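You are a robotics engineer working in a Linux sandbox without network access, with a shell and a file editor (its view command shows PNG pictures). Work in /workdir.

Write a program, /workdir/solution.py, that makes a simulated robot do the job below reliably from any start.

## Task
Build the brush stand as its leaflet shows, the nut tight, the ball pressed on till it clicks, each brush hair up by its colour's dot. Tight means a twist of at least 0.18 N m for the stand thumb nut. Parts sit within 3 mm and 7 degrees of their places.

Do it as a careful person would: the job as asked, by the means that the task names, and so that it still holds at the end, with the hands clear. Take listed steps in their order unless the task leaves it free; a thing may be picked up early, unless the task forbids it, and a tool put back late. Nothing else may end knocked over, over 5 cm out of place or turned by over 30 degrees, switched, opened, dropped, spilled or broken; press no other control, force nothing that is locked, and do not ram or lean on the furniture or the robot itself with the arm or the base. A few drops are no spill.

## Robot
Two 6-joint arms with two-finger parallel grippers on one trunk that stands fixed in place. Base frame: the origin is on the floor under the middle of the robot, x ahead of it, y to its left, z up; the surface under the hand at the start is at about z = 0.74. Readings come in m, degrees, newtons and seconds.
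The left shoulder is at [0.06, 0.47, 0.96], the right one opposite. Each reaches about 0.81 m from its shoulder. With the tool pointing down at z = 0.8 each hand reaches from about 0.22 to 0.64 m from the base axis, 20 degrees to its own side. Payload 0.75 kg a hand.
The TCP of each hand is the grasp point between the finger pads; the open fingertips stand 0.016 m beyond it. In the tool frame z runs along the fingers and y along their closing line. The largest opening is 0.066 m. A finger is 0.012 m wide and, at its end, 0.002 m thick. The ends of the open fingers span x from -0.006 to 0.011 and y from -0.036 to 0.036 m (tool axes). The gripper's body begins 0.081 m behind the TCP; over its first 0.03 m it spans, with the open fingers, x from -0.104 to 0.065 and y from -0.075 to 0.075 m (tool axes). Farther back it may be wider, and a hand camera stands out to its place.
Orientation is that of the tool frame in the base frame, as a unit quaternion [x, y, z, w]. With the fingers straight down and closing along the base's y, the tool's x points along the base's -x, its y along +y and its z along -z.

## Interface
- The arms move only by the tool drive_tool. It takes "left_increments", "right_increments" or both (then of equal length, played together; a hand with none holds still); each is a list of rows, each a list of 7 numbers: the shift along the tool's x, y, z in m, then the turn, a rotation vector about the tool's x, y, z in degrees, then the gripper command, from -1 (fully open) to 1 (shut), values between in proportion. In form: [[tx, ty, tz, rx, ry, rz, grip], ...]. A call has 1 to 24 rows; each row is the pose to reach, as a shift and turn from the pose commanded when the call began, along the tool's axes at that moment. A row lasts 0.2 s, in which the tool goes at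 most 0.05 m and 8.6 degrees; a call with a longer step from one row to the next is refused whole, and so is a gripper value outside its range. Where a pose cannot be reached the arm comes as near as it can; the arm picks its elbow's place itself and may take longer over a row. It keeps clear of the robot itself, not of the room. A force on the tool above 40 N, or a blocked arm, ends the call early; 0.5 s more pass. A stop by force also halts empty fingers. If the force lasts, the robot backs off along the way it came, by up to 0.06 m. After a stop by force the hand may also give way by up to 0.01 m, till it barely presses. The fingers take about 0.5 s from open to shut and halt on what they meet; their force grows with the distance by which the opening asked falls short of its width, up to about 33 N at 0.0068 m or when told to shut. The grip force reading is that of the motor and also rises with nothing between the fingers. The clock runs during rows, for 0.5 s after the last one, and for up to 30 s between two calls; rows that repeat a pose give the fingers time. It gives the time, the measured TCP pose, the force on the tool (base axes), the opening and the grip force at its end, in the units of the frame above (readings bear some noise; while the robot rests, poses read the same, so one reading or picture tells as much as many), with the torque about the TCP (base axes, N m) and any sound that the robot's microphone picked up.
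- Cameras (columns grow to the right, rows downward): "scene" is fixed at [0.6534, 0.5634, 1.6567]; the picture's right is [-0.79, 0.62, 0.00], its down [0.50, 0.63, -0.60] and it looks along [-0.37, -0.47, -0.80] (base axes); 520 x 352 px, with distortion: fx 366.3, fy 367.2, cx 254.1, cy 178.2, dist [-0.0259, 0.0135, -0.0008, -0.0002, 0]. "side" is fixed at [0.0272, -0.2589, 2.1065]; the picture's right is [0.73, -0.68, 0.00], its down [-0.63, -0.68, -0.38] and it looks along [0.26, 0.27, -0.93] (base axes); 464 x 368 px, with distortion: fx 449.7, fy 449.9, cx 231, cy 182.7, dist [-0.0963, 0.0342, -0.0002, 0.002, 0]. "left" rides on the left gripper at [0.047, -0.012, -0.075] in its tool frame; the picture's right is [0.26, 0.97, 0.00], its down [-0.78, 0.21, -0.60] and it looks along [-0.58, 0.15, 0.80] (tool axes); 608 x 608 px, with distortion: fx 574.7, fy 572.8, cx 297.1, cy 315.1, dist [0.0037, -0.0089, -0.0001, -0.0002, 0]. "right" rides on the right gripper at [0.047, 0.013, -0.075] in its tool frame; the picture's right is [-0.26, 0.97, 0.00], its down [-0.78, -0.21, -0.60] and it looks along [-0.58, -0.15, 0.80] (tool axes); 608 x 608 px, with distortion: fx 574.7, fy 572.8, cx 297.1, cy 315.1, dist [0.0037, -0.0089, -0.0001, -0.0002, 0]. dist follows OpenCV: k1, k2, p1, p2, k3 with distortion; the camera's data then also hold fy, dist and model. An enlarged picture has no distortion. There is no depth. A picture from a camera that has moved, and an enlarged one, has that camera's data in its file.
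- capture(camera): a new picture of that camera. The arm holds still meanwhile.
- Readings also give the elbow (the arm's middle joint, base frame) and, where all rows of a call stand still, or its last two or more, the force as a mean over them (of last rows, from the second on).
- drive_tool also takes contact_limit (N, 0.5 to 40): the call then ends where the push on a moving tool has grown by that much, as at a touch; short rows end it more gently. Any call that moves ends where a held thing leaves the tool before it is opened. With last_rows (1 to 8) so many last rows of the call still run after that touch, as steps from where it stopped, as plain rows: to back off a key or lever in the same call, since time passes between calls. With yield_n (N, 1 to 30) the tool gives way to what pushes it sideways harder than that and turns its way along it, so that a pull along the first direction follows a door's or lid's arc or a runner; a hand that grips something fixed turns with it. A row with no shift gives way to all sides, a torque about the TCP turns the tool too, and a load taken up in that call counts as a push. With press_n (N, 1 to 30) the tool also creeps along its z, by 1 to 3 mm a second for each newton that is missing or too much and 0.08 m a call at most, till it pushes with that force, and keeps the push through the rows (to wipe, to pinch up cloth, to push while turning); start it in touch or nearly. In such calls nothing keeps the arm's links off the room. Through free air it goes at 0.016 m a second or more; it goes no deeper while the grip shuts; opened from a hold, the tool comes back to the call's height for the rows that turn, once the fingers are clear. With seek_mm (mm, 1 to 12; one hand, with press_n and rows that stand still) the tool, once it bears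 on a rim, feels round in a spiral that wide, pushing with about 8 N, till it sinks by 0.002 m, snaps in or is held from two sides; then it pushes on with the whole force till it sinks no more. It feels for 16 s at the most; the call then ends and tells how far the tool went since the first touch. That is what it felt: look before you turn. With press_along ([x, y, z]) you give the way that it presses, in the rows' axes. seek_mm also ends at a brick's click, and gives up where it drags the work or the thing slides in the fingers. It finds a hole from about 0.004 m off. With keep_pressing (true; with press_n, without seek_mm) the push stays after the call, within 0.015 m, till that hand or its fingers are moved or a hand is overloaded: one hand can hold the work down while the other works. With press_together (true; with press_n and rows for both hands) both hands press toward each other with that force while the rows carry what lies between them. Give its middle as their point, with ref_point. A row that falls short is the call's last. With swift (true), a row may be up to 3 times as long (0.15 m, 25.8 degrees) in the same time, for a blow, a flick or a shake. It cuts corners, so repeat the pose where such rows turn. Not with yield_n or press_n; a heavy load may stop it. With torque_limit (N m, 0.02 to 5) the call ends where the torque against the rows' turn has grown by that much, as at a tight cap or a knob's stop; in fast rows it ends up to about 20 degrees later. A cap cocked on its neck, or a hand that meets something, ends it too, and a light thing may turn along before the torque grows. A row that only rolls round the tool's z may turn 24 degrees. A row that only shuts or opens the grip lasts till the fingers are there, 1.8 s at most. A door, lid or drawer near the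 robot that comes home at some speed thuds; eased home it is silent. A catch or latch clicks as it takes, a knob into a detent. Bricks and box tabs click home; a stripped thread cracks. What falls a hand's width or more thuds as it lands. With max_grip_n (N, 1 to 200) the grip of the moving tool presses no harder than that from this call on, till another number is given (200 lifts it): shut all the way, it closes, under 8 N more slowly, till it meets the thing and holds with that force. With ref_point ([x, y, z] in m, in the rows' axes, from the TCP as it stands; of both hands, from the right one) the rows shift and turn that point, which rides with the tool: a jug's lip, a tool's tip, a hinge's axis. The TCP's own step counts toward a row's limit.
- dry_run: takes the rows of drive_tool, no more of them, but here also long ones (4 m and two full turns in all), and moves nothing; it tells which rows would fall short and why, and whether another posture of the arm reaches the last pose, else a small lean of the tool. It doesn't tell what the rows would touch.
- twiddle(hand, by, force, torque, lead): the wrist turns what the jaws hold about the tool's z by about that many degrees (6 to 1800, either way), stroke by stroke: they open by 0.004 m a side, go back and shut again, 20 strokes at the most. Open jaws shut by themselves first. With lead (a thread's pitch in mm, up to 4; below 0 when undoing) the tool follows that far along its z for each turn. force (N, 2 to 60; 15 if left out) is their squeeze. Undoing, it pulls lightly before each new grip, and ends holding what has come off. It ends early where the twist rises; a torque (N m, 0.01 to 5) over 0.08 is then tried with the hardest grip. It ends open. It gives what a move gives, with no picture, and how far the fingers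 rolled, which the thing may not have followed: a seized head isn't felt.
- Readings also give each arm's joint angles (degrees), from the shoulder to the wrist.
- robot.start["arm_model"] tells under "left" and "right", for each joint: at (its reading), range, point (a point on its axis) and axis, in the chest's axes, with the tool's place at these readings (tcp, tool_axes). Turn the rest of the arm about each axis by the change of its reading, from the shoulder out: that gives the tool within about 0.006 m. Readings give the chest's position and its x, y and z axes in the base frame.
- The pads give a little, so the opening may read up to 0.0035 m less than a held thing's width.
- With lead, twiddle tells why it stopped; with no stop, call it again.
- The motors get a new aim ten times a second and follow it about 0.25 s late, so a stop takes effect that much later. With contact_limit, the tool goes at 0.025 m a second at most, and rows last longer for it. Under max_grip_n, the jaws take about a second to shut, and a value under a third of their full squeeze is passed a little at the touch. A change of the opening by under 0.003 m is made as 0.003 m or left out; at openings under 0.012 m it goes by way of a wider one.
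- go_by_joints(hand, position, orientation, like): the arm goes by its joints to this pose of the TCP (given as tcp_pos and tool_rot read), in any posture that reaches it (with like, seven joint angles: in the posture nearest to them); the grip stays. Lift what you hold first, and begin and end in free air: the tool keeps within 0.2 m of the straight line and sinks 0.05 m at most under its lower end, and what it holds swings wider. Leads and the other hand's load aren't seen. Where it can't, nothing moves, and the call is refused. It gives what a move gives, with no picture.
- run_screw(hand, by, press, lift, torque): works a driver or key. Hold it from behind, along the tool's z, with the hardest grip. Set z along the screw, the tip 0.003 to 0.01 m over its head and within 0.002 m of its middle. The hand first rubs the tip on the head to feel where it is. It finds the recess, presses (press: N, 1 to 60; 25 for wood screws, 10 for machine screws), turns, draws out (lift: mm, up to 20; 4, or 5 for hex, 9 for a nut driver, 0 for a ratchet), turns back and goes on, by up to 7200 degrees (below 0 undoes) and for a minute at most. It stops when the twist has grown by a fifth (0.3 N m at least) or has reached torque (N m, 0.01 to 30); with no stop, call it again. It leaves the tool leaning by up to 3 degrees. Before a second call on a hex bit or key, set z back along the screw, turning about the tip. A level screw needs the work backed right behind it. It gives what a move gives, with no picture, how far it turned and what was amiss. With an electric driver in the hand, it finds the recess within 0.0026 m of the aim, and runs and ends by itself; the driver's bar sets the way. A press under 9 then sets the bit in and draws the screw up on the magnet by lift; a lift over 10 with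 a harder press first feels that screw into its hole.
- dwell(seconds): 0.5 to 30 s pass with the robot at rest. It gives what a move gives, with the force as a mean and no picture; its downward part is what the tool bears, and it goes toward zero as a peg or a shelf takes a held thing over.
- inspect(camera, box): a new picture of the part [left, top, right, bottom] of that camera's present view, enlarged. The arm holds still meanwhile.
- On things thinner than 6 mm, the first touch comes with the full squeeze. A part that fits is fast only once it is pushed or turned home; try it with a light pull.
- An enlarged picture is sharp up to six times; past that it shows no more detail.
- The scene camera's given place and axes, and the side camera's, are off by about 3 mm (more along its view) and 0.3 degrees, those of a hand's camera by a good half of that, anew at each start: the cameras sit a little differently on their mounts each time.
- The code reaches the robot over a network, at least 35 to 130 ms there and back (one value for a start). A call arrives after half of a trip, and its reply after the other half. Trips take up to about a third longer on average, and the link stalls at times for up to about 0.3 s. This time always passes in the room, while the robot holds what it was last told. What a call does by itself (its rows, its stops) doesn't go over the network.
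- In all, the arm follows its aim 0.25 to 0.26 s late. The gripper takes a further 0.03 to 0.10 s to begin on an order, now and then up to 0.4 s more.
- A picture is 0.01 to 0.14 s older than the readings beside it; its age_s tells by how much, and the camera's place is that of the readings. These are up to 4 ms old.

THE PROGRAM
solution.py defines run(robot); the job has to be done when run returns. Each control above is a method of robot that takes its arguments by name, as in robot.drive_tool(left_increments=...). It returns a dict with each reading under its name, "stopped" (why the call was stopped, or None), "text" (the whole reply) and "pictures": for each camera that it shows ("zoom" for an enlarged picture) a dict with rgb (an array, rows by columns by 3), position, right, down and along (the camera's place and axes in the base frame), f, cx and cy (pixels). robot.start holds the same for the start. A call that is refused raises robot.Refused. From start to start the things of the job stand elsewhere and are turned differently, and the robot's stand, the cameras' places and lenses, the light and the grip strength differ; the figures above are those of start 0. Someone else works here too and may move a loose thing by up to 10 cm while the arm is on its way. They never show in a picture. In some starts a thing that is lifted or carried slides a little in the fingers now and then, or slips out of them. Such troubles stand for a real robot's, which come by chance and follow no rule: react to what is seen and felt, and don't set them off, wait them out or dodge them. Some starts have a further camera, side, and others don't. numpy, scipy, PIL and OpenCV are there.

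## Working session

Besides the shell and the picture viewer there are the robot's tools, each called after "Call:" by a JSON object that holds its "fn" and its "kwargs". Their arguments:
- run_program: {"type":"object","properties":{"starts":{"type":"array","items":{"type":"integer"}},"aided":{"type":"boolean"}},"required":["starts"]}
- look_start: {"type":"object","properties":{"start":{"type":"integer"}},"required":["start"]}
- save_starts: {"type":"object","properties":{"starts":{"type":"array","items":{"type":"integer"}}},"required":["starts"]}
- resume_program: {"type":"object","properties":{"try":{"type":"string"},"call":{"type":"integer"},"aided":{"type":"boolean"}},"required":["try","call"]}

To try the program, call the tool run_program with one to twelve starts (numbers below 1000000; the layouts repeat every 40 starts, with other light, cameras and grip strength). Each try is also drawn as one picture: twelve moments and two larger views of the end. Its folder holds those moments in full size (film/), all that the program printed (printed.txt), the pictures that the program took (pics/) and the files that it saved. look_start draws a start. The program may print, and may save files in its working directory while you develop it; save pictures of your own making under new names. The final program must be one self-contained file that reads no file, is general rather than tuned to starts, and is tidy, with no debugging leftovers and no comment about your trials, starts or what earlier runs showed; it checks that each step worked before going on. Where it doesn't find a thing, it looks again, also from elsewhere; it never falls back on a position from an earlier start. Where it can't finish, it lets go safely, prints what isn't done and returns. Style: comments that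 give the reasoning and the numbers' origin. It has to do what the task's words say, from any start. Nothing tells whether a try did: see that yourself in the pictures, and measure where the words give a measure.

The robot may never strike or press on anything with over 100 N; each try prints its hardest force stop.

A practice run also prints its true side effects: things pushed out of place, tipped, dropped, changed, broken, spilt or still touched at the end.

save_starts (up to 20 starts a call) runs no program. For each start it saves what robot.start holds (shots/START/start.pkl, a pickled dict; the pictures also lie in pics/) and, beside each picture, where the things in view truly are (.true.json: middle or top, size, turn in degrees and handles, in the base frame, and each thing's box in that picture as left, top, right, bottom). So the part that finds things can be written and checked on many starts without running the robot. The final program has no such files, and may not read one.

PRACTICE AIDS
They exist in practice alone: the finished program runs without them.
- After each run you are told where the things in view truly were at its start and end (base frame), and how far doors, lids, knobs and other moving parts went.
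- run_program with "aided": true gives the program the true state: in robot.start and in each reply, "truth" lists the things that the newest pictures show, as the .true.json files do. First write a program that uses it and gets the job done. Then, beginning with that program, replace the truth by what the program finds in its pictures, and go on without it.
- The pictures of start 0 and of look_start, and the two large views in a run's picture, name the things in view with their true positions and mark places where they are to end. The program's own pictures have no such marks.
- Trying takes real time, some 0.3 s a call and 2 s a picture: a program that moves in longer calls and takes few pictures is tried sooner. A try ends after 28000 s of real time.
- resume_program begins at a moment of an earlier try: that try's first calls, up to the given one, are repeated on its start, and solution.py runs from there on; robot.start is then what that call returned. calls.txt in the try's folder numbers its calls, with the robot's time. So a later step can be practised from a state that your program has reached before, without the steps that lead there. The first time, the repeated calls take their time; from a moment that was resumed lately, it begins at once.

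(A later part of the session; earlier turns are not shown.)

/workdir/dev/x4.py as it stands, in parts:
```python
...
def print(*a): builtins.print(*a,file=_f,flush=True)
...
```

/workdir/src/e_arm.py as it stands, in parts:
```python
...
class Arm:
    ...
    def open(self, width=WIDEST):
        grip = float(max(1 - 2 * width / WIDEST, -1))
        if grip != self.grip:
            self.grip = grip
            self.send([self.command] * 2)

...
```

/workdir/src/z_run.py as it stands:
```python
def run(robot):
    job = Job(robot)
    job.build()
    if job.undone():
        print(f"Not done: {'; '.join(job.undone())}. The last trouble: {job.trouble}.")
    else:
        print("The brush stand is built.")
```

```bash
cd /workdir && ls runs/055_start1001 runs/055_start1001/film && ls runs/055_start1001/pics | tail -8 && tail -5 runs/055_start1001/calls.txt | cut -c1-300; grep -il "click\|snap" runs/055_*/calls.txt; cat mont.py
```

```text
runs/055_start1001:
calls.txt
film
film.png
pics
printed.txt
solution.py

runs/055_start1001/film:
00_0s.png
01_53s.png
02_106s.png
03_190s.png
04_297s.png
05_466s.png
06_709s.png
07_926s.png
08_1139s.png
09_1332s.png
10_1640s.png
11_1975s.png
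983_right.json
983_right.png
984_zoom.json
984_zoom.png
990_right.json
990_right.png
991_zoom.json
991_zoom.png
1175 1965.3 s drive_tool
1176 1965.5 s inspect
1177 1970.2 s drive_tool
1178 1970.3 s inspect
1179 1974.9 s drive_tool
import sys
from PIL import Image, ImageDraw
# usage: mont.py out cols scale files...
out,cols,scale=sys.argv[1],int(sys.argv[2]),float(sys.argv[3])
fs=sys.argv[4:]
ims=[Image.open(f).convert('RGB') for f in fs]
ims=[i.resize((int(i.width*scale),int(i.height*scale)),Image.LANCZOS) for i in ims]
w=max(i.width for i in ims);h=max(i.height for i in ims)
W=Image.new('RGB',(w*cols,h*((len(ims)+cols-1)//cols)))
d=ImageDraw.Draw(W)
for k,i in enumerate(ims):
    W.paste(i,(w*(k%cols),h*(k//cols)))
    d.text((w*(k%cols)+2,h*(k//cols)+2),'/'.join(fs[k].split('/')[-3:])[-34:],fill=(255,255,0))
W.save(out)
```

View /workdir/runs/055_start1001/film.png

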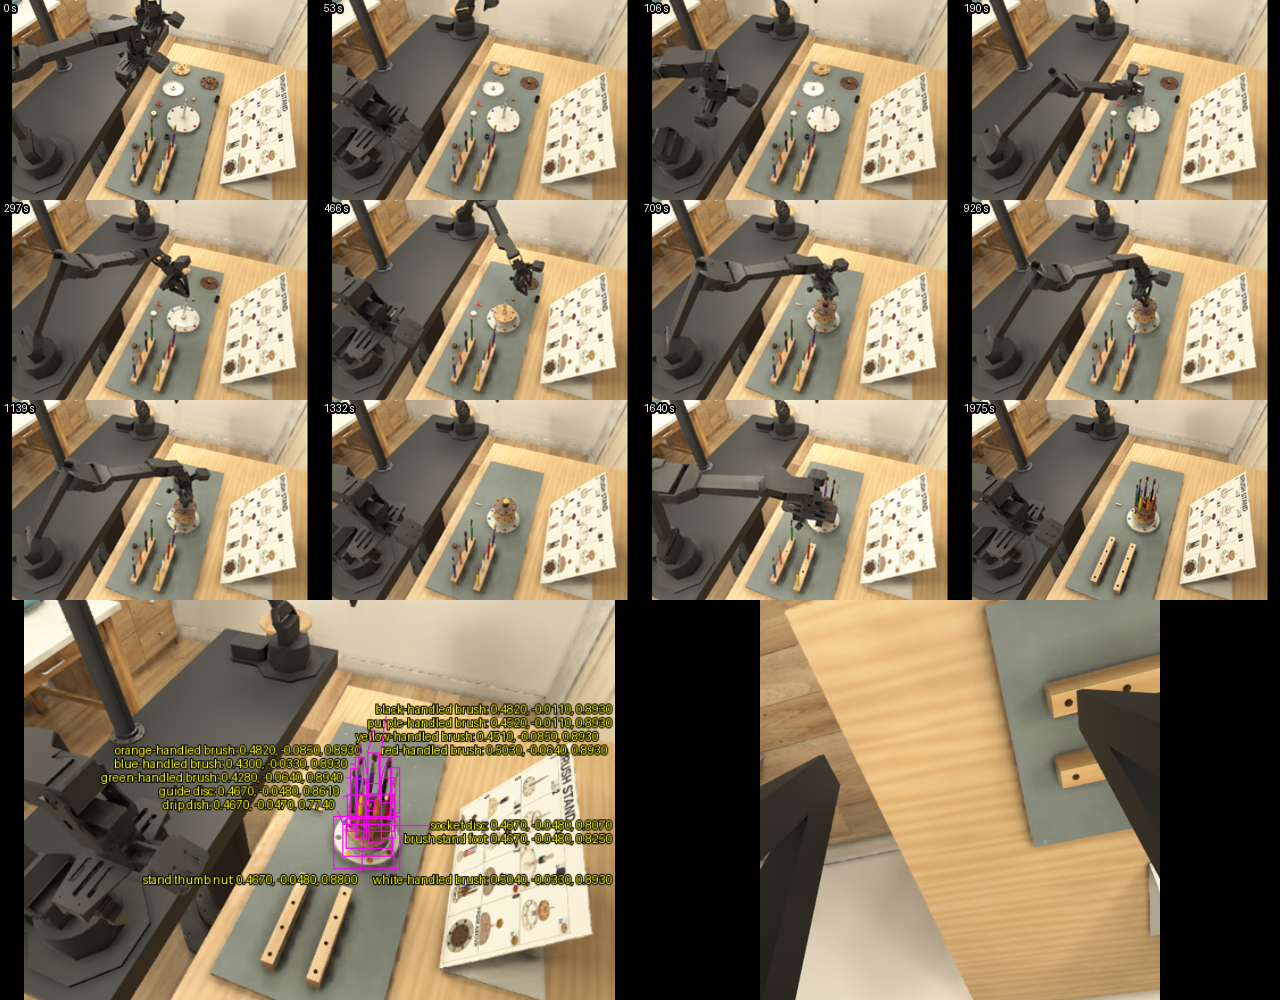

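```bash
cd /workdir && cat > ends.sh <<'E'
#!/bin/bash
# ends.sh out runs... : last two close-ups of each run
out=$1; shift; fs=""
for r in "$@"; do fs="$fs $(ls $r/pics/*_zoom.png | awk -F/ '{split($NF,a,"_"); print a[1]+0, $0}' | sort -n | tail -2 | cut -d' ' -f2)"; done
python3 mont.py $out 4 0.6 $fs
E
chmod +x ends.sh; ./ends.sh /tmp/e1.png runs/055_*; python3 -c "
from PIL import Image; print(Image.open('/tmp/e1.png').size)"
```

```text
(1456, 1456)
```

View /tmp/e1.png

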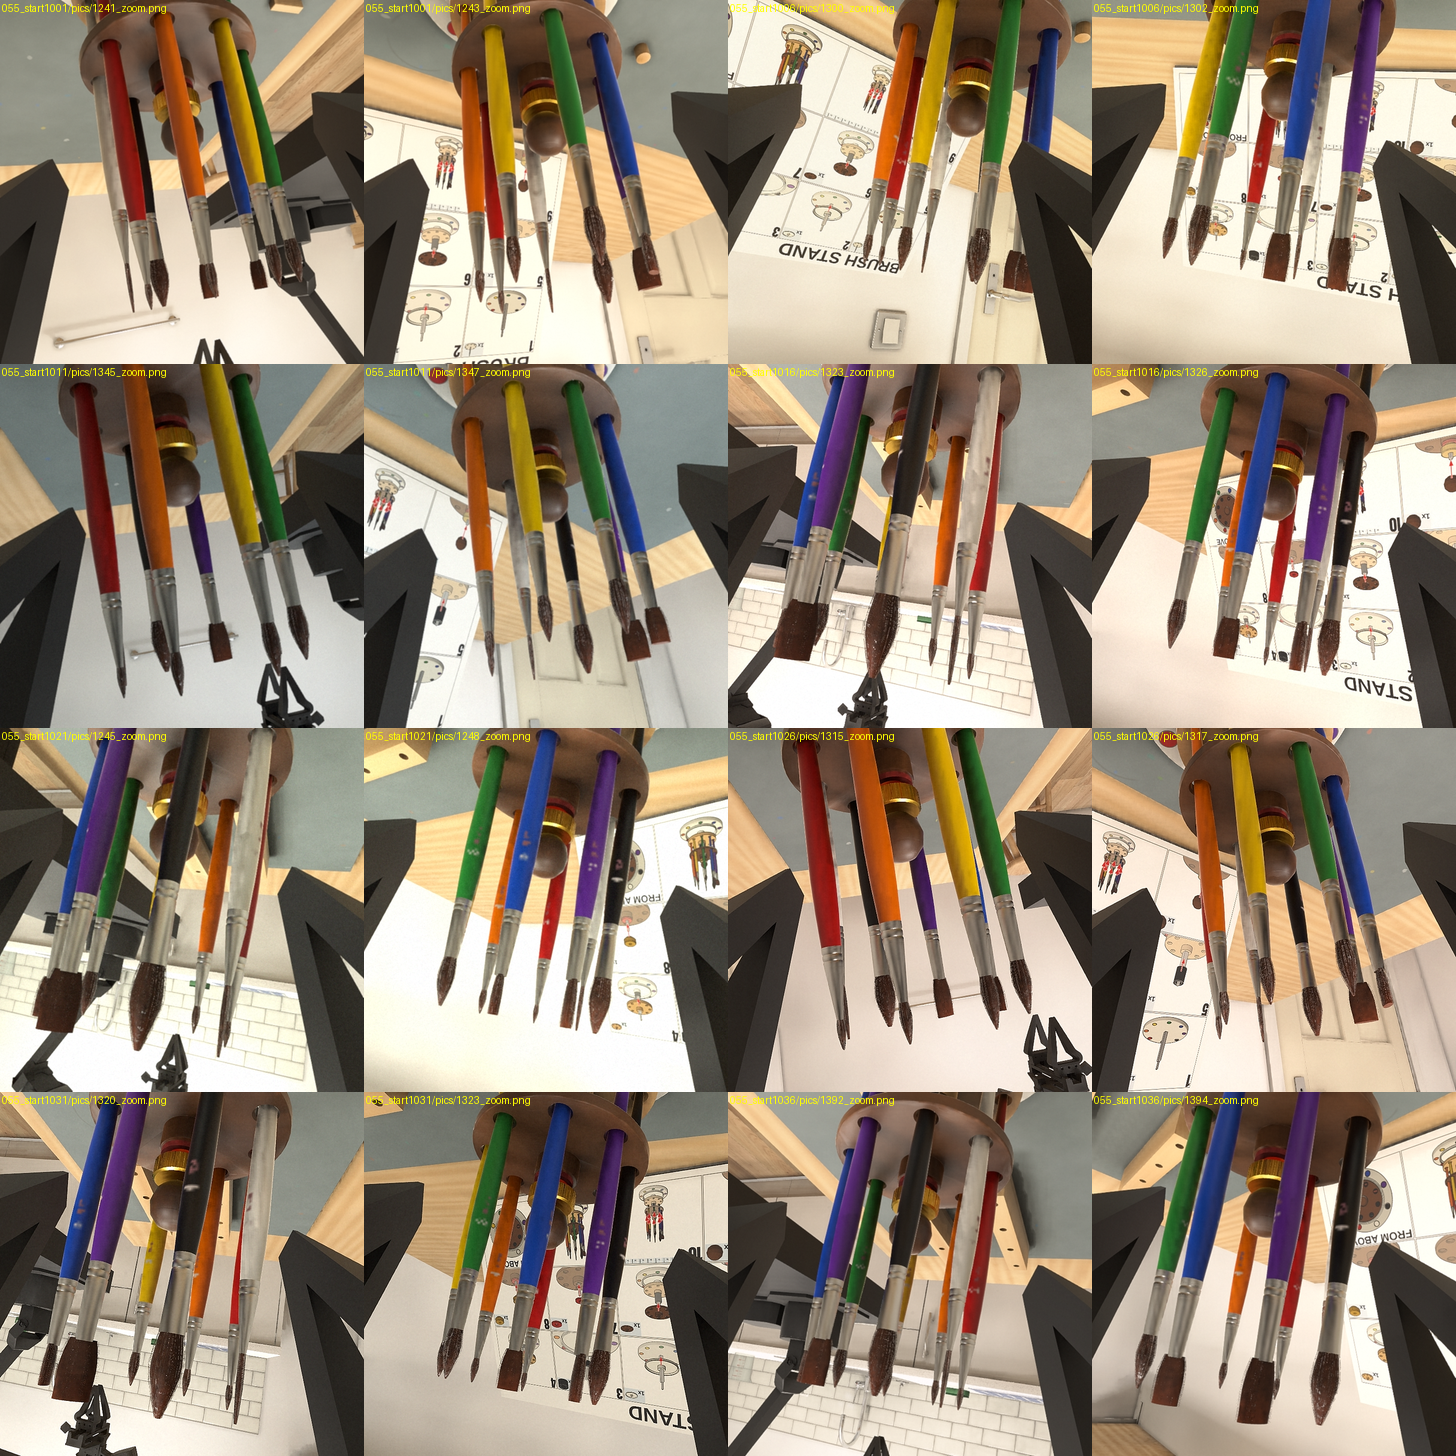

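Call:
{"fn": "run_program", "kwargs": {"starts": [2003,2008,2013,2018,2023,2028,2033,2038], "aided": false}}

```text
start 2003: the program ran to its end; ended at 1776 s after 1118 calls; force stops 0; side effects: none; picture: runs/056_start2003/film.png
truly, at the start (base frame, m): brush stand foot middle [0.465, 0.01, 0.825], turned -90.0 degrees; drip dish middle [0.36, 0.185, 0.76], turned -90.0 degrees; short sleeve middle [0.466, 0.244, 0.759], turned -91.0 degrees; socket disc middle [0.317, 0.39, 0.763], turned 142.0 degrees; long sleeve middle [0.622, 0.241, 0.751], turned 89.0 degrees; guide disc middle [0.537, 0.332, 0.761], turned -93.0 degrees; fibre washer middle [0.325, 0.055, 0.761], turned -90.0 degrees; red-handled brush middle [0.467, -0.219, 0.847], turned -90.0 degrees; orange-handled brush middle [0.377, -0.275, 0.847], turned -90.0 degrees; yellow-handled brush middle [0.465, -0.329, 0.847], turned -90.0 degrees; green-handled brush middle [0.377, -0.163, 0.847], turned -90.0 degrees; blue-handled brush middle [0.377, -0.327, 0.847], turned -90.0 degrees; purple-handled brush middle [0.467, -0.163, 0.847], turned -90.0 degrees; black-handled brush middle [0.377, -0.219, 0.847], turned -90.0 degrees; white-handled brush middle [0.465, -0.273, 0.847], turned -90.0 degrees; stand thumb nut middle [0.325, -0.01, 0.759], turned -90.0 degrees
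truly, at the end (base frame, m): brush stand foot middle [0.463, 0.01, 0.825], turned -90.0 degrees; drip dish middle [0.463, 0.01, 0.774], turned 179.0 degrees; short sleeve middle [0.463, 0.009, 0.789], turned -152.0 degrees; socket disc middle [0.463, 0.01, 0.807], turned 0.0 degrees; long sleeve middle [0.463, 0.01, 0.835], turned -157.0 degrees; guide disc middle [0.463, 0.01, 0.861], turned -179.0 degrees; fibre washer middle [0.464, 0.01, 0.871], turned -152.0 degrees; red-handled brush middle [0.5, -0.005, 0.894], turned -150.0 degrees; orange-handled brush middle [0.479, -0.027, 0.894], turned -30.0 degrees; yellow-handled brush middle [0.448, -0.027, 0.894], turned -120.0 degrees; green-handled brush middle [0.427, -0.005, 0.894], turned -129.0 degrees; blue-handled brush middle [0.426, 0.025, 0.893], turned -120.0 degrees; purple-handled brush middle [0.447, 0.047, 0.893], turned -10.0 degrees; black-handled brush middle [0.478, 0.048, 0.893], turned -16.0 degrees; white-handled brush middle [0.5, 0.026, 0.893], turned -179.0 degrees; stand thumb nut middle [0.463, 0.01, 0.88], turned -171.0 degrees
The brush stand is built.

start 2008: the program ran to its end; ended at 1888 s after 1194 calls; force stops 0; side effects: none; picture: runs/056_start2008/film.png
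truly, at the start (base frame, m): brush stand foot middle [0.46, 0.153, 0.825], turned -91.0 degrees; drip dish middle [0.359, 0.33, 0.76], turned -91.0 degrees; short sleeve middle [0.589, 0.123, 0.759], turned 11.0 degrees; socket disc middle [0.329, 0.504, 0.763], turned -120.0 degrees; long sleeve middle [0.573, 0.042, 0.769], turned -82.0 degrees; guide disc middle [0.532, 0.412, 0.761], turned -109.0 degrees; fibre washer middle [0.321, 0.201, 0.761], turned -91.0 degrees; red-handled brush middle [0.458, -0.076, 0.847], turned -91.0 degrees; orange-handled brush middle [0.367, -0.13, 0.847], turned -91.0 degrees; yellow-handled brush middle [0.454, -0.186, 0.847], turned -91.0 degrees; green-handled brush middle [0.369, -0.018, 0.847], turned -91.0 degrees; blue-handled brush middle [0.366, -0.182, 0.847], turned -91.0 degrees; purple-handled brush middle [0.459, -0.02, 0.847], turned -91.0 degrees; black-handled brush middle [0.368, -0.074, 0.847], turned -91.0 degrees; white-handled brush middle [0.455, -0.13, 0.847], turned -91.0 degrees; stand thumb nut middle [0.342, 0.246, 0.759], turned 177.0 degrees
truly, at the end (base frame, m): brush stand foot middle [0.458, 0.152, 0.825], turned -92.0 degrees; drip dish middle [0.458, 0.152, 0.774], turned -93.0 degrees; short sleeve middle [0.459, 0.152, 0.789], turned -43.0 degrees; socket disc middle [0.458, 0.152, 0.807], turned -94.0 degrees; long sleeve middle [0.458, 0.153, 0.835], turned -87.0 degrees; guide disc middle [0.458, 0.152, 0.861], turned 177.0 degrees; fibre washer middle [0.458, 0.152, 0.871], turned -129.0 degrees; red-handled brush middle [0.493, 0.135, 0.893], turned -1.0 degrees; orange-handled brush middle [0.471, 0.114, 0.894], turned -31.0 degrees; yellow-handled brush middle [0.441,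 0.116, 0.893], turned -79.0 degrees; green-handled brush middle [0.42, 0.139, 0.893], turned -41.0 degrees; blue-handled brush middle [0.422, 0.17, 0.893], turned -59.0 degrees; purple-handled brush middle [0.445, 0.19, 0.893], turned -33.0 degrees; black-handled brush middle [0.475, 0.189, 0.893], turned -31.0 degrees; white-handled brush middle [0.496, 0.165, 0.893], turned -35.0 degrees; stand thumb nut middle [0.458, 0.152, 0.88], turned 128.0 degrees
The brush stand is built.

start 2013: the program ran to its end; ended at 2167 s after 1330 calls; force stops 0; side effects: none; picture: runs/056_start2013/film.png
truly, at the start (base frame, m): brush stand foot middle [0.513, 0.041, 0.825], turned -90.0 degrees; drip dish middle [0.408, 0.216, 0.76], turned -90.0 degrees; short sleeve middle [0.457, 0.299, 0.759], turned 91.0 degrees; socket disc middle [0.366, 0.445, 0.763], turned -35.0 degrees; long sleeve middle [0.366, 0.122, 0.769], turned -12.0 degrees; guide disc middle [0.59, 0.27, 0.761], turned 134.0 degrees; fibre washer middle [0.373, 0.085, 0.761], turned -90.0 degrees; red-handled brush middle [0.516, -0.186, 0.847], turned -90.0 degrees; orange-handled brush middle [0.426, -0.245, 0.847], turned -90.0 degrees; yellow-handled brush middle [0.513, -0.298, 0.847], turned -90.0 degrees; green-handled brush middle [0.425, -0.132, 0.847], turned -90.0 degrees; blue-handled brush middle [0.426, -0.296, 0.847], turned -90.0 degrees; purple-handled brush middle [0.516, -0.132, 0.847], turned -90.0 degrees; black-handled brush middle [0.425, -0.188, 0.847], turned -90.0 degrees; white-handled brush middle [0.514, -0.242, 0.847], turned -90.0 degrees; stand thumb nut middle [0.381, 0.029, 0.759], turned 73.0 degrees
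truly, at the end (base frame, m): brush stand foot middle [0.508, 0.039, 0.825], turned -92.0 degrees; drip dish middle [0.509, 0.038, 0.774], turned 177.0 degrees; short sleeve middle [0.509, 0.038, 0.789], turned 28.0 degrees; socket disc middle [0.508, 0.039, 0.807], turned 178.0 degrees; guide disc middle [0.508, 0.039, 0.861], turned 89.0 degrees; fibre washer middle [0.508, 0.039, 0.871], turned -158.0 degrees; red-handled brush middle [0.545, 0.023, 0.894], turned -90.0 degrees; orange-handled brush middle [0.524, 0.003, 0.894], turned -19.0 degrees; yellow-handled brush middle [0.492, 0.002, 0.894], turned -131.0 degrees; green-handled brush middle [0.471, 0.024, 0.894], turned -141.0 degrees; blue-handled brush middle [0.472, 0.055, 0.893], turned -32.0 degrees; purple-handled brush middle [0.492, 0.075, 0.893], turned -41.0 degrees; black-handled brush middle [0.524, 0.075, 0.893], turned -30.0 degrees; white-handled brush middle [0.545, 0.054, 0.894], turned -20.0 degrees; stand thumb nut middle [0.508, 0.039, 0.88], turned -13.0 degrees; ball knob middle [0.508, 0.039, 0.9], turned -62.0 degrees
The brush stand is built.

start 2018: the program ran to its end; ended at 2093 s after 1186 calls; force stops 0; side effects: none; picture: runs/056_start2018/film.png
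truly, at the start (base frame, m): brush stand foot middle [0.465, 0.11, 0.825], turned -90.0 degrees; drip dish middle [0.36, 0.285, 0.76], turned -90.0 degrees; short sleeve middle [0.456, -0.004, 0.759], turned -86.0 degrees; socket disc middle [0.335, 0.492, 0.763], turned -126.0 degrees; long sleeve middle [0.584, 0.157, 0.769], turned -61.0 degrees; guide disc middle [0.528, 0.361, 0.761], turned 155.0 degrees; fibre washer middle [0.325, 0.155, 0.761], turned -90.0 degrees; red-handled brush middle [0.467, -0.119, 0.847], turned -90.0 degrees; orange-handled brush middle [0.377, -0.175, 0.847], turned -90.0 degrees; yellow-handled brush middle [0.466, -0.229, 0.847], turned -90.0 degrees; green-handled brush middle [0.377, -0.063, 0.847], turned -90.0 degrees; blue-handled brush middle [0.377, -0.227, 0.847], turned -90.0 degrees; purple-handled brush middle [0.467, -0.063, 0.847], turned -90.0 degrees; black-handled brush middle [0.377, -0.119, 0.847], turned -90.0 degrees; white-handled brush middle [0.465, -0.173, 0.847], turned -90.0 degrees; stand thumb nut middle [0.325, 0.09, 0.759], turned -90.0 degrees
truly, at the end (base frame, m): brush stand foot middle [0.462, 0.11, 0.825], turned -92.0 degrees; drip dish middle [0.462, 0.11, 0.774], turned -93.0 degrees; socket disc middle [0.462, 0.11, 0.807], turned 87.0 degrees; long sleeve middle [0.462, 0.109, 0.835], turned -65.0 degrees; guide disc middle [0.462, 0.11, 0.861], turned 87.0 degrees; fibre washer middle [0.462, 0.11, 0.871], turned -139.0 degrees; red-handled brush middle [0.499, 0.092, 0.893], turned 21.0 degrees; orange-handled brush middle [0.474, 0.073, 0.893], turned -10.0 degrees; yellow-handled brush middle [0.446, 0.074, 0.893], turned 20.0 degrees; green-handled brush middle [0.425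, 0.097, 0.893], turned -156.0 degrees; blue-handled brush middle [0.426, 0.127, 0.893], turned -22.0 degrees; purple-handled brush middle [0.449, 0.148, 0.893], turned -33.0 degrees; black-handled brush middle [0.479, 0.146, 0.893], turned -20.0 degrees; white-handled brush middle [0.499, 0.123, 0.893], turned -180.0 degrees; stand thumb nut middle [0.462, 0.11, 0.88], turned 171.0 degrees; ball knob middle [0.462, 0.11, 0.9], turned -12.0 degrees
The brush stand is built.

start 2023: the program ran to its end; ended at 2375 s after 1377 calls; force stops 0; side effects: none; picture: runs/056_start2023/film.png
truly, at the start (base frame, m): brush stand foot middle [0.55, 0.039, 0.825], turned -88.0 degrees; drip dish middle [0.439, 0.21, 0.76], turned -88.0 degrees; short sleeve middle [0.585, -0.071, 0.759], turned -82.0 degrees; socket disc middle [0.397, 0.351, 0.763], turned -54.0 degrees; long sleeve middle [0.607, 0.231, 0.769], turned -100.0 degrees; guide disc middle [0.609, 0.344, 0.761], turned -141.0 degrees; fibre washer middle [0.408, 0.079, 0.761], turned -88.0 degrees; red-handled brush middle [0.559, -0.189, 0.847], turned -88.0 degrees; orange-handled brush middle [0.471, -0.249, 0.847], turned -88.0 degrees; yellow-handled brush middle [0.561, -0.3, 0.847], turned -88.0 degrees; green-handled brush middle [0.467, -0.137, 0.847], turned -88.0 degrees; blue-handled brush middle [0.473, -0.301, 0.847], turned -88.0 degrees; purple-handled brush middle [0.557, -0.134, 0.847], turned -88.0 degrees; black-handled brush middle [0.469, -0.193, 0.847], turned -88.0 degrees; white-handled brush middle [0.559, -0.244, 0.847], turned -88.0 degrees; stand thumb nut middle [0.438, 0.007, 0.759], turned -121.0 degrees
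truly, at the end (base frame, m): brush stand foot middle [0.549, 0.039, 0.825], turned -89.0 degrees; drip dish middle [0.549, 0.039, 0.774], turned -88.0 degrees; short sleeve middle [0.549, 0.039, 0.789], turned -31.0 degrees; socket disc middle [0.549, 0.039, 0.807], turned -179.0 degrees; long sleeve middle [0.549, 0.039, 0.835], turned -151.0 degrees; guide disc middle [0.549, 0.039, 0.861], turned -89.0 degrees; fibre washer middle [0.549, 0.038, 0.871], turned -123.0 degrees; red-handled brush middle [0.587, 0.024, 0.894], turned -29.0 degrees; orange-handled brush middle [0.565, 0.002, 0.893], turned -29.0 degrees; yellow-handled brush middle [0.535, 0.001, 0.893], turned -110.0 degrees; green-handled brush middle [0.512, 0.023, 0.893], turned -130.0 degrees; blue-handled brush middle [0.513, 0.051, 0.894], turned -36.0 degrees; purple-handled brush middle [0.534, 0.074, 0.894], turned -19.0 degrees; black-handled brush middle [0.564, 0.076, 0.894], turned -27.0 degrees; white-handled brush middle [0.586, 0.055, 0.894], turned -29.0 degrees; stand thumb nut middle [0.549, 0.039, 0.88], turned 103.0 degrees
The brush stand is built.

start 2028: the program ran to its end; ended at 2184 s after 1313 calls; force stops 0; side effects: none; picture: runs/056_start2028/film.png
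truly, at the start (base frame, m): brush stand foot middle [0.519, 0.149, 0.825], turned -91.0 degrees; drip dish middle [0.418, 0.326, 0.76], turned -91.0 degrees; short sleeve middle [0.598, -0.033, 0.759], turned 129.0 degrees; socket disc middle [0.38, 0.496, 0.763], turned 60.0 degrees; long sleeve middle [0.289, 0.387, 0.751], turned -92.0 degrees; guide disc middle [0.581, 0.437, 0.761], turned 34.0 degrees; fibre washer middle [0.38, 0.197, 0.761], turned -91.0 degrees; red-handled brush middle [0.516, -0.078, 0.847], turned -91.0 degrees; orange-handled brush middle [0.424, -0.134, 0.847], turned -91.0 degrees; yellow-handled brush middle [0.511, -0.19, 0.847], turned -91.0 degrees; green-handled brush middle [0.427, -0.022, 0.847], turned -91.0 degrees; blue-handled brush middle [0.423, -0.186, 0.847], turned -91.0 degrees; purple-handled brush middle [0.517, -0.024, 0.847], turned -91.0 degrees; black-handled brush middle [0.425, -0.078, 0.847], turned -91.0 degrees; white-handled brush middle [0.512, -0.134, 0.847], turned -91.0 degrees; stand thumb nut middle [0.378, 0.132, 0.759], turned -91.0 degrees
truly, at the end (base frame, m): brush stand foot middle [0.518, 0.148, 0.825], turned -92.0 degrees; drip dish middle [0.518, 0.148, 0.774], turned -93.0 degrees; short sleeve middle [0.518, 0.148, 0.789], turned 145.0 degrees; socket disc middle [0.518, 0.149, 0.807], turned -93.0 degrees; long sleeve middle [0.518, 0.149, 0.835], turned 89.0 degrees; guide disc middle [0.517, 0.148, 0.861], turned -3.0 degrees; fibre washer middle [0.518, 0.148, 0.871], turned -128.0 degrees; red-handled brush middle [0.553, 0.131, 0.893], turned 19.0 degrees; orange-handled brush middle [0.531, 0.11, 0.894], turned -42.0 degrees; yellow-handled brush middle [0.5, 0.113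, 0.894], turned -71.0 degrees; green-handled brush middle [0.48, 0.135, 0.894], turned -44.0 degrees; blue-handled brush middle [0.482, 0.166, 0.893], turned -88.0 degrees; purple-handled brush middle [0.505, 0.188, 0.893], turned -32.0 degrees; black-handled brush middle [0.534, 0.185, 0.893], turned -80.0 degrees; white-handled brush middle [0.555, 0.162, 0.893], turned -42.0 degrees; stand thumb nut middle [0.518, 0.148, 0.88], turned -172.0 degrees
The brush stand is built.

start 2033: the program ran to its end; ended at 1898 s after 1141 calls; force stops 0; side effects: none; picture: runs/056_start2033/film.png
truly, at the start (base frame, m): brush stand foot middle [0.465, 0.01, 0.825], turned -90.0 degrees; drip dish middle [0.36, 0.185, 0.76], turned -90.0 degrees; short sleeve middle [0.571, -0.063, 0.759], turned -166.0 degrees; socket disc middle [0.312, 0.405, 0.763], turned 17.0 degrees; long sleeve middle [0.328, -0.115, 0.769], turned -101.0 degrees; guide disc middle [0.566, 0.218, 0.761], turned 120.0 degrees; fibre washer middle [0.325, 0.055, 0.761], turned -90.0 degrees; red-handled brush middle [0.467, -0.218, 0.847], turned -90.0 degrees; orange-handled brush middle [0.377, -0.275, 0.847], turned -90.0 degrees; yellow-handled brush middle [0.465, -0.329, 0.847], turned -90.0 degrees; green-handled brush middle [0.377, -0.163, 0.847], turned -90.0 degrees; blue-handled brush middle [0.377, -0.327, 0.847], turned -90.0 degrees; purple-handled brush middle [0.467, -0.163, 0.847], turned -90.0 degrees; black-handled brush middle [0.377, -0.219, 0.847], turned -90.0 degrees; white-handled brush middle [0.465, -0.273, 0.847], turned -90.0 degrees; stand thumb nut middle [0.325, -0.01, 0.759], turned -90.0 degrees
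truly, at the end (base frame, m): brush stand foot middle [0.464, 0.008, 0.825], turned -91.0 degrees; drip dish middle [0.464, 0.008, 0.774], turned -92.0 degrees; short sleeve middle [0.464, 0.007, 0.789], turned -178.0 degrees; socket disc middle [0.464, 0.009, 0.807], turned -91.0 degrees; long sleeve middle [0.464, 0.008, 0.835], turned -82.0 degrees; guide disc middle [0.464, 0.009, 0.861], turned 90.0 degrees; fibre washer middle [0.464, 0.008, 0.871], turned -156.0 degrees; red-handled brush middle [0.502, -0.005, 0.894], turned -40.0 degrees; orange-handled brush middle [0.479, -0.027, 0.894], turned -40.0 degrees; yellow-handled brush middle [0.449, -0.03, 0.894], turned -119.0 degrees; green-handled brush middle [0.427, -0.008, 0.894], turned -130.0 degrees; blue-handled brush middle [0.428, 0.024, 0.893], turned -122.0 degrees; purple-handled brush middle [0.45, 0.045, 0.893], turned 9.0 degrees; black-handled brush middle [0.48, 0.046, 0.893], turned -25.0 degrees; white-handled brush middle [0.501, 0.024, 0.893], turned -177.0 degrees; stand thumb nut middle [0.464, 0.008, 0.88], turned -159.0 degrees
The brush stand is built.

start 2038: the program ran to its end; ended at 2071 s after 1228 calls; force stops 0; side effects: none; picture: runs/056_start2038/film.png
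truly, at the start (base frame, m): brush stand foot middle [0.476, 0.103, 0.825], turned -90.0 degrees; drip dish middle [0.37, 0.278, 0.76], turned -90.0 degrees; short sleeve middle [0.58, 0.172, 0.759], turned -119.0 degrees; socket disc middle [0.34, 0.514, 0.761], turned 122.0 degrees; long sleeve middle [0.244, 0.069, 0.751], turned 97.0 degrees; guide disc middle [0.54, 0.338, 0.761], turned -36.0 degrees; fibre washer middle [0.335, 0.148, 0.761], turned -90.0 degrees; red-handled brush middle [0.478, -0.124, 0.847], turned -90.0 degrees; orange-handled brush middle [0.388, -0.182, 0.847], turned -90.0 degrees; yellow-handled brush middle [0.476, -0.236, 0.847], turned -90.0 degrees; green-handled brush middle [0.388, -0.07, 0.847], turned -90.0 degrees; blue-handled brush middle [0.388, -0.234, 0.847], turned -90.0 degrees; purple-handled brush middle [0.478, -0.07, 0.847], turned -90.0 degrees; black-handled brush middle [0.388, -0.126, 0.847], turned -90.0 degrees; white-handled brush middle [0.476, -0.18, 0.847], turned -90.0 degrees; stand thumb nut middle [0.361, 0.191, 0.759], turned 44.0 degrees
truly, at the end (base frame, m): brush stand foot middle [0.473, 0.103, 0.825], turned -90.0 degrees; drip dish middle [0.473, 0.103, 0.774], turned -90.0 degrees; short sleeve middle [0.473, 0.102, 0.789], turned -142.0 degrees; socket disc middle [0.473, 0.103, 0.807], turned -2.0 degrees; long sleeve middle [0.473, 0.104, 0.835], turned -170.0 degrees; guide disc middle [0.473, 0.103, 0.861], turned -91.0 degrees; fibre washer middle [0.473, 0.103, 0.871], turned -128.0 degrees; red-handled brush middle [0.509, 0.087, 0.894], turned -113.0 degrees; orange-handled brush middle [0.488, 0.066, 0.894], turned -9.0 degrees; yellow-handled brush middle [0.456, 0.067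, 0.894], turned -151.0 degrees; green-handled brush middle [0.435, 0.088, 0.893], turned -159.0 degrees; blue-handled brush middle [0.436, 0.119, 0.893], turned -24.0 degrees; purple-handled brush middle [0.458, 0.14, 0.893], turned -43.0 degrees; black-handled brush middle [0.489, 0.14, 0.893], turned -30.0 degrees; white-handled brush middle [0.51, 0.118, 0.893], turned -175.0 degrees; stand thumb nut middle [0.473, 0.103, 0.88], turned -14.0 degrees
The brush stand is built.
```

```bash
cd /workdir && ./ends.sh /tmp/e2.png runs/056_*
```

```text
(no output)
```

View /tmp/e2.png

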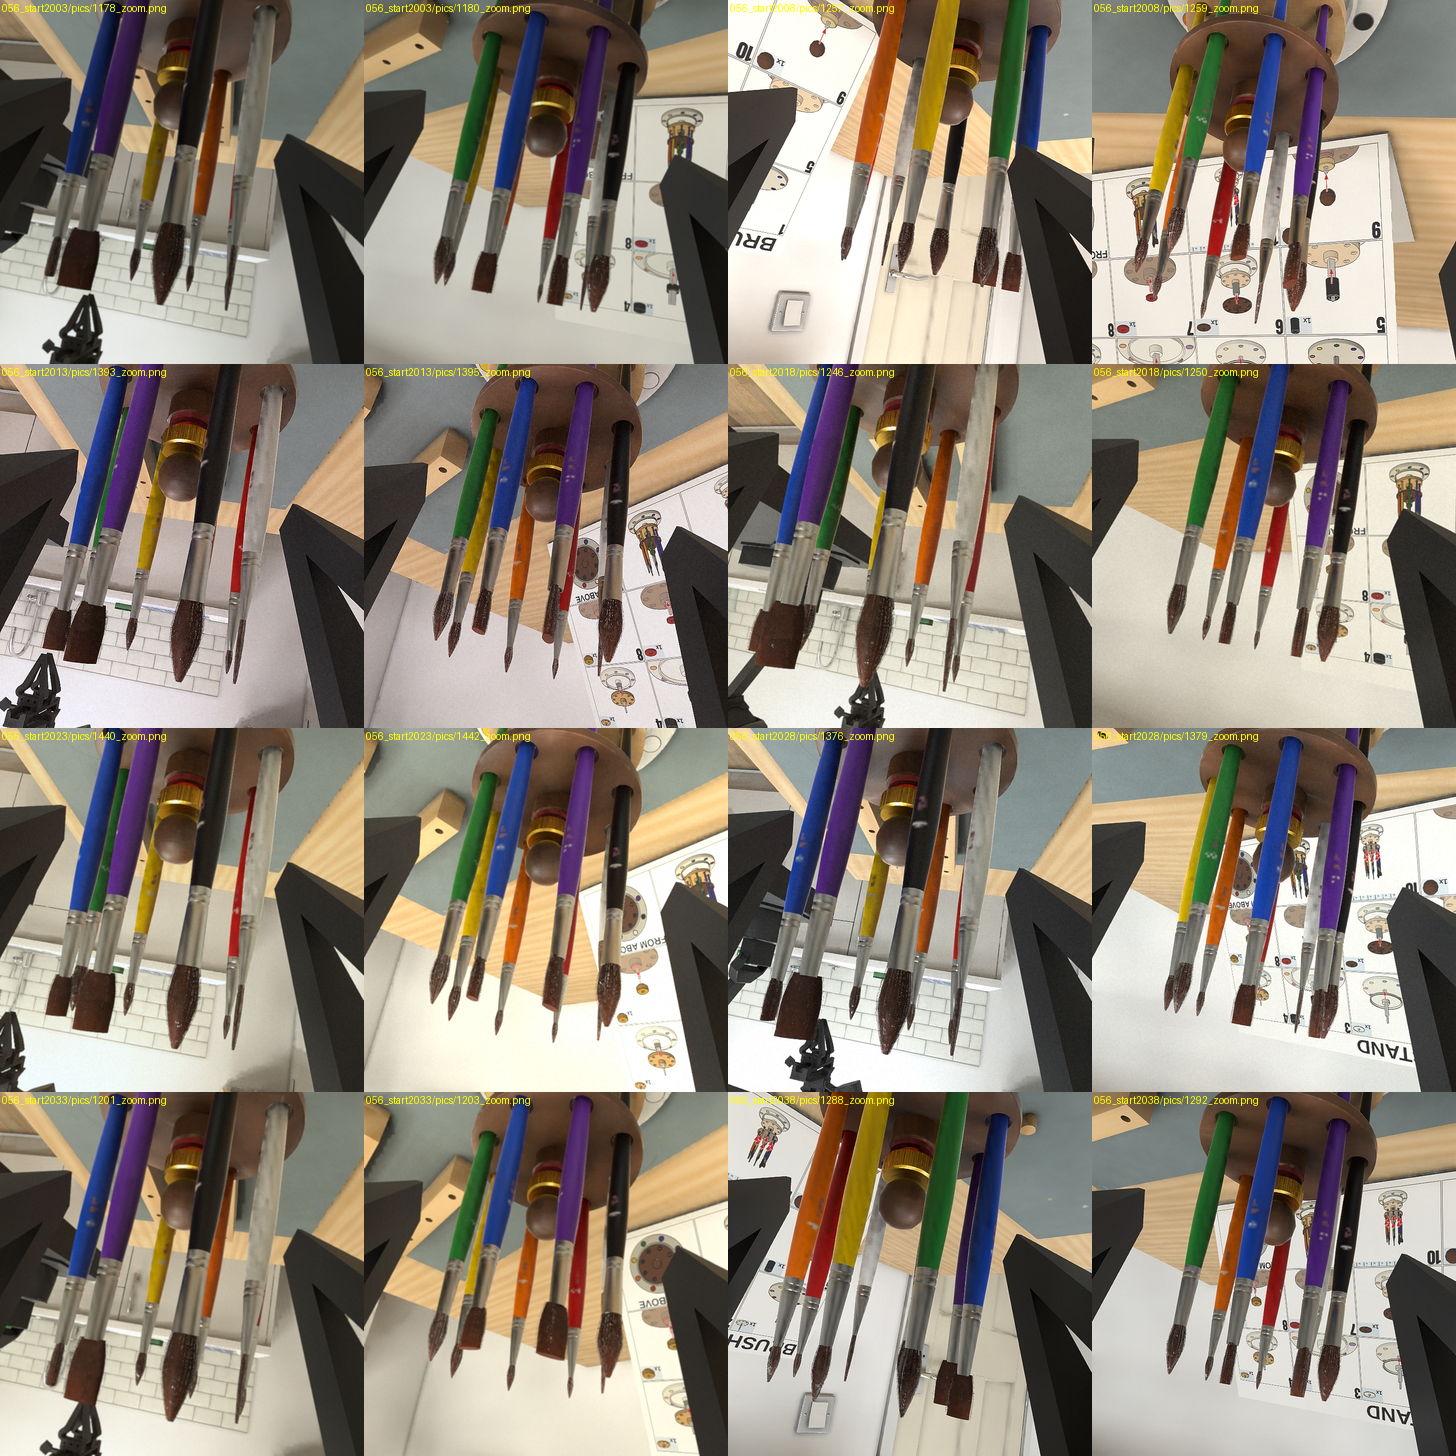

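```bash
cd /workdir && cat runs/05[56]_*/calls.txt | cut -d' ' -f4- | sort | uniq -c | sort -rn | head -20; head -3 runs/056_start2013/calls.txt; cat runs/056_start2013/pics/1393_zoom.json | head -c 600; echo; fs=""; for r in runs/056_* runs/055_*; do fs="$fs $(ls $r/pics/*.png | awk -F/ '{split($NF,a,"_"); print a[1]+0, $0}' | sort -n | grep zoom | tail -4 | head -1 | cut -d' ' -f2)"; done; python3 mont.py /tmp/e3.png 4 0.6 $fs
```

```text
  15390 drive_tool
   2955 capture
   1276 inspect
    235 go_by_joints
     18 dwell
1 0.8 s go_by_joints
2 4.2 s drive_tool
3 5.0 s go_by_joints
{"position": [0.5285, 0.1913, 0.9683], "right": [0.9837, -0.0652, -0.1676], "down": [0.1488, -0.2284, 0.9622], "along": [-0.101, -0.9714, -0.215], "f": 572.1, "cx": 296.9, "cy": 315.0, "age_s": 0.027}
```

View /tmp/e3.png

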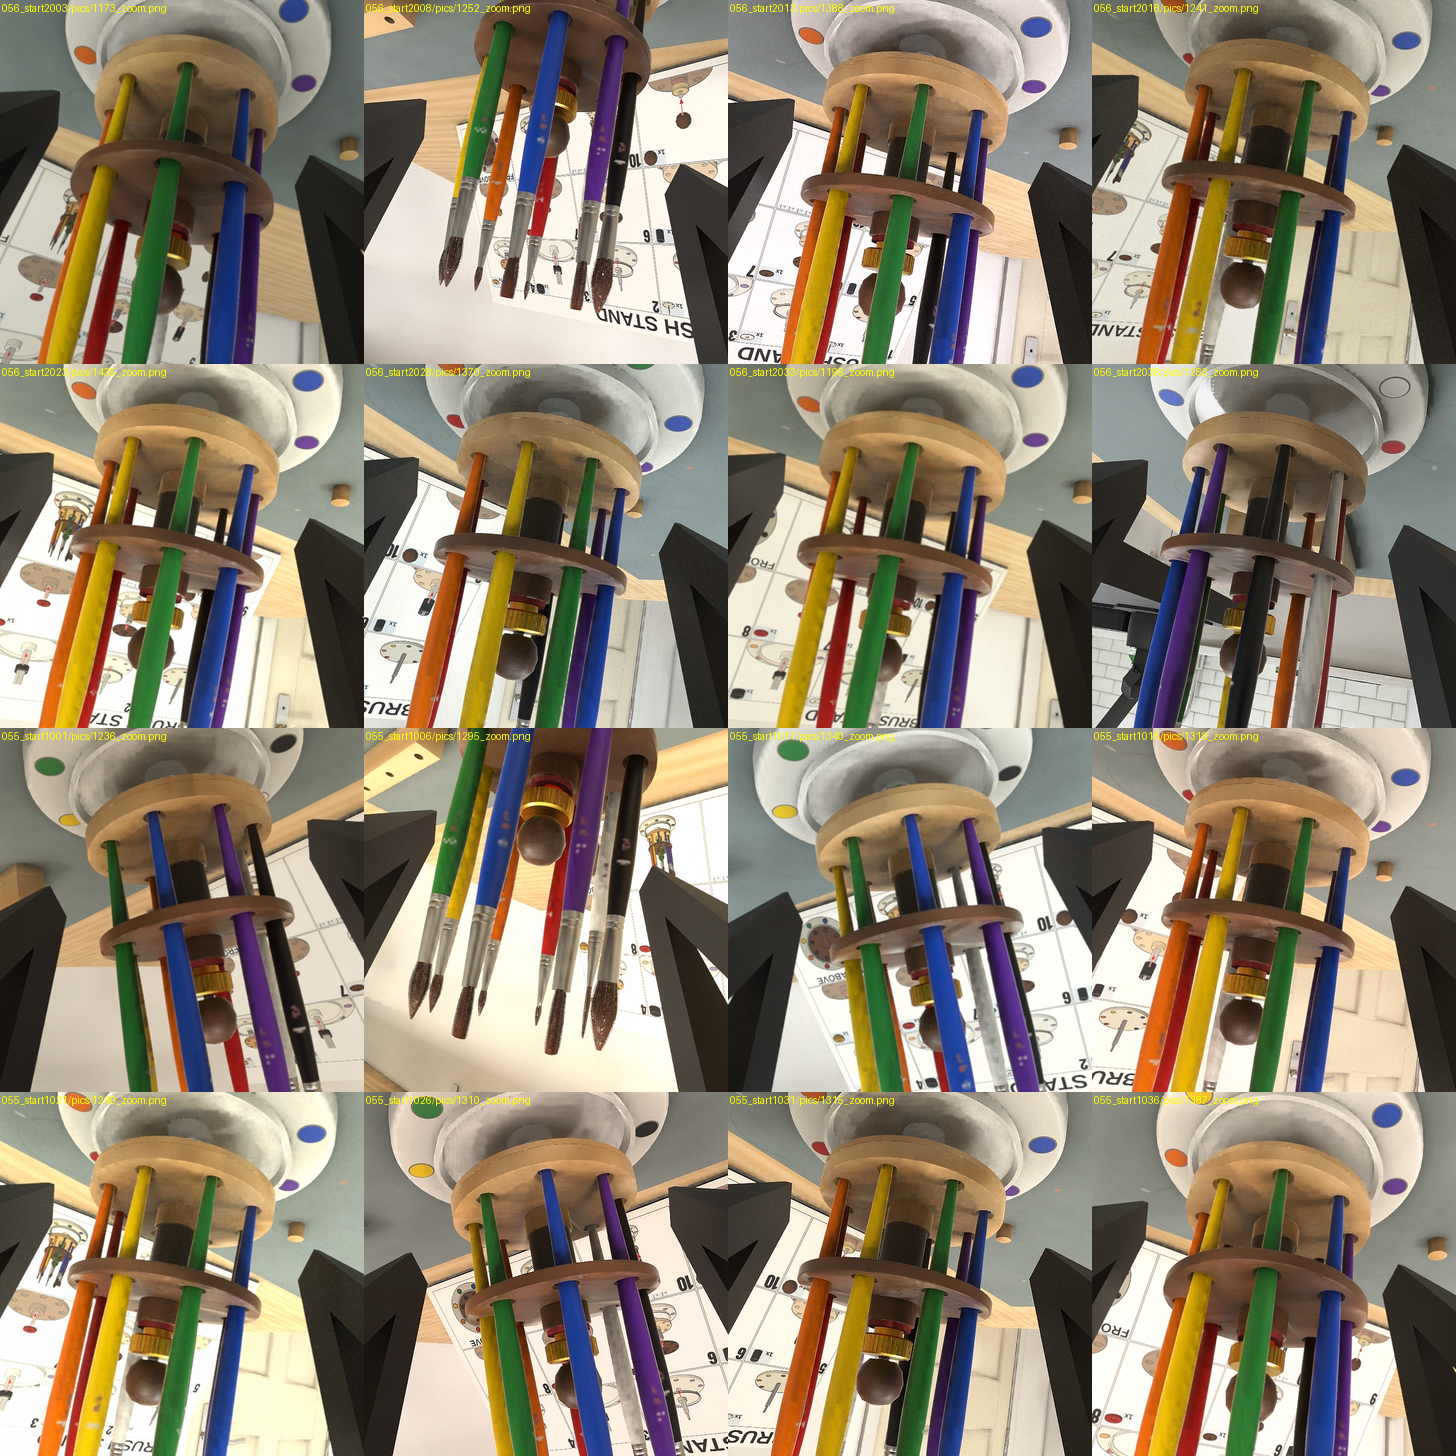

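```bash
cd /workdir && grep -H dwell runs/05[56]_*/calls.txt | awk 'NR%2==1'; cat > /tmp/rec.py <<'E'
import glob,sys,os,subprocess
fs=[]
for r in sorted(glob.glob(sys.argv[1])):
    calls=[l.split() for l in open(r+'/calls.txt')]
    pics=sorted(glob.glob(r+'/pics/*.png'),key=lambda f:int(os.path.basename(f).split('_')[0]))
    pics=[p for p in pics if not os.path.basename(p).startswith('000_')]
    shots=[int(c[0]) for c in calls if c[3] in('capture','inspect')]
    dw=[int(c[0]) for c in calls if c[3]=='dwell'][::2]
    print(r,len(pics),len(shots),dw)
    for d in dw:
        k=sum(s<d for s in shots)
        fs+=pics[k-2:k+2]
subprocess.run(['python3','mont.py','/tmp/e4.png','8','0.33']+fs)
E
python3 /tmp/rec.py 'runs/05[56]_*'
```

```text
runs/055_start1011/calls.txt:180 321.0 s dwell
runs/055_start1011/calls.txt:468 803.3 s dwell
runs/055_start1016/calls.txt:926 1539.8 s dwell
runs/055_start1016/calls.txt:941 1582.7 s dwell
runs/055_start1021/calls.txt:773 1256.6 s dwell
runs/056_start2013/calls.txt:1088 1770.1 s dwell
runs/056_start2013/calls.txt:1102 1804.0 s dwell
runs/056_start2018/calls.txt:272 517.1 s dwell
runs/056_start2038/calls.txt:319 568.2 s dwell
runs/055_start1001 246 246 []
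runs/055_start1006 274 274 []
runs/055_start1011 276 276 [180, 468]
runs/055_start1016 275 275 [926, 941]
runs/055_start1021 254 254 [773]
runs/055_start1026 257 257 []
runs/055_start1031 263 263 []
runs/055_start1036 282 282 []
runs/056_start2003 241 241 []
runs/056_start2008 254 254 []
runs/056_start2013 290 290 [1088, 1102]
runs/056_start2018 250 250 [272]
runs/056_start2023 293 293 []
runs/056_start2028 276 276 []
runs/056_start2033 241 241 []
runs/056_start2038 259 259 [319]
```

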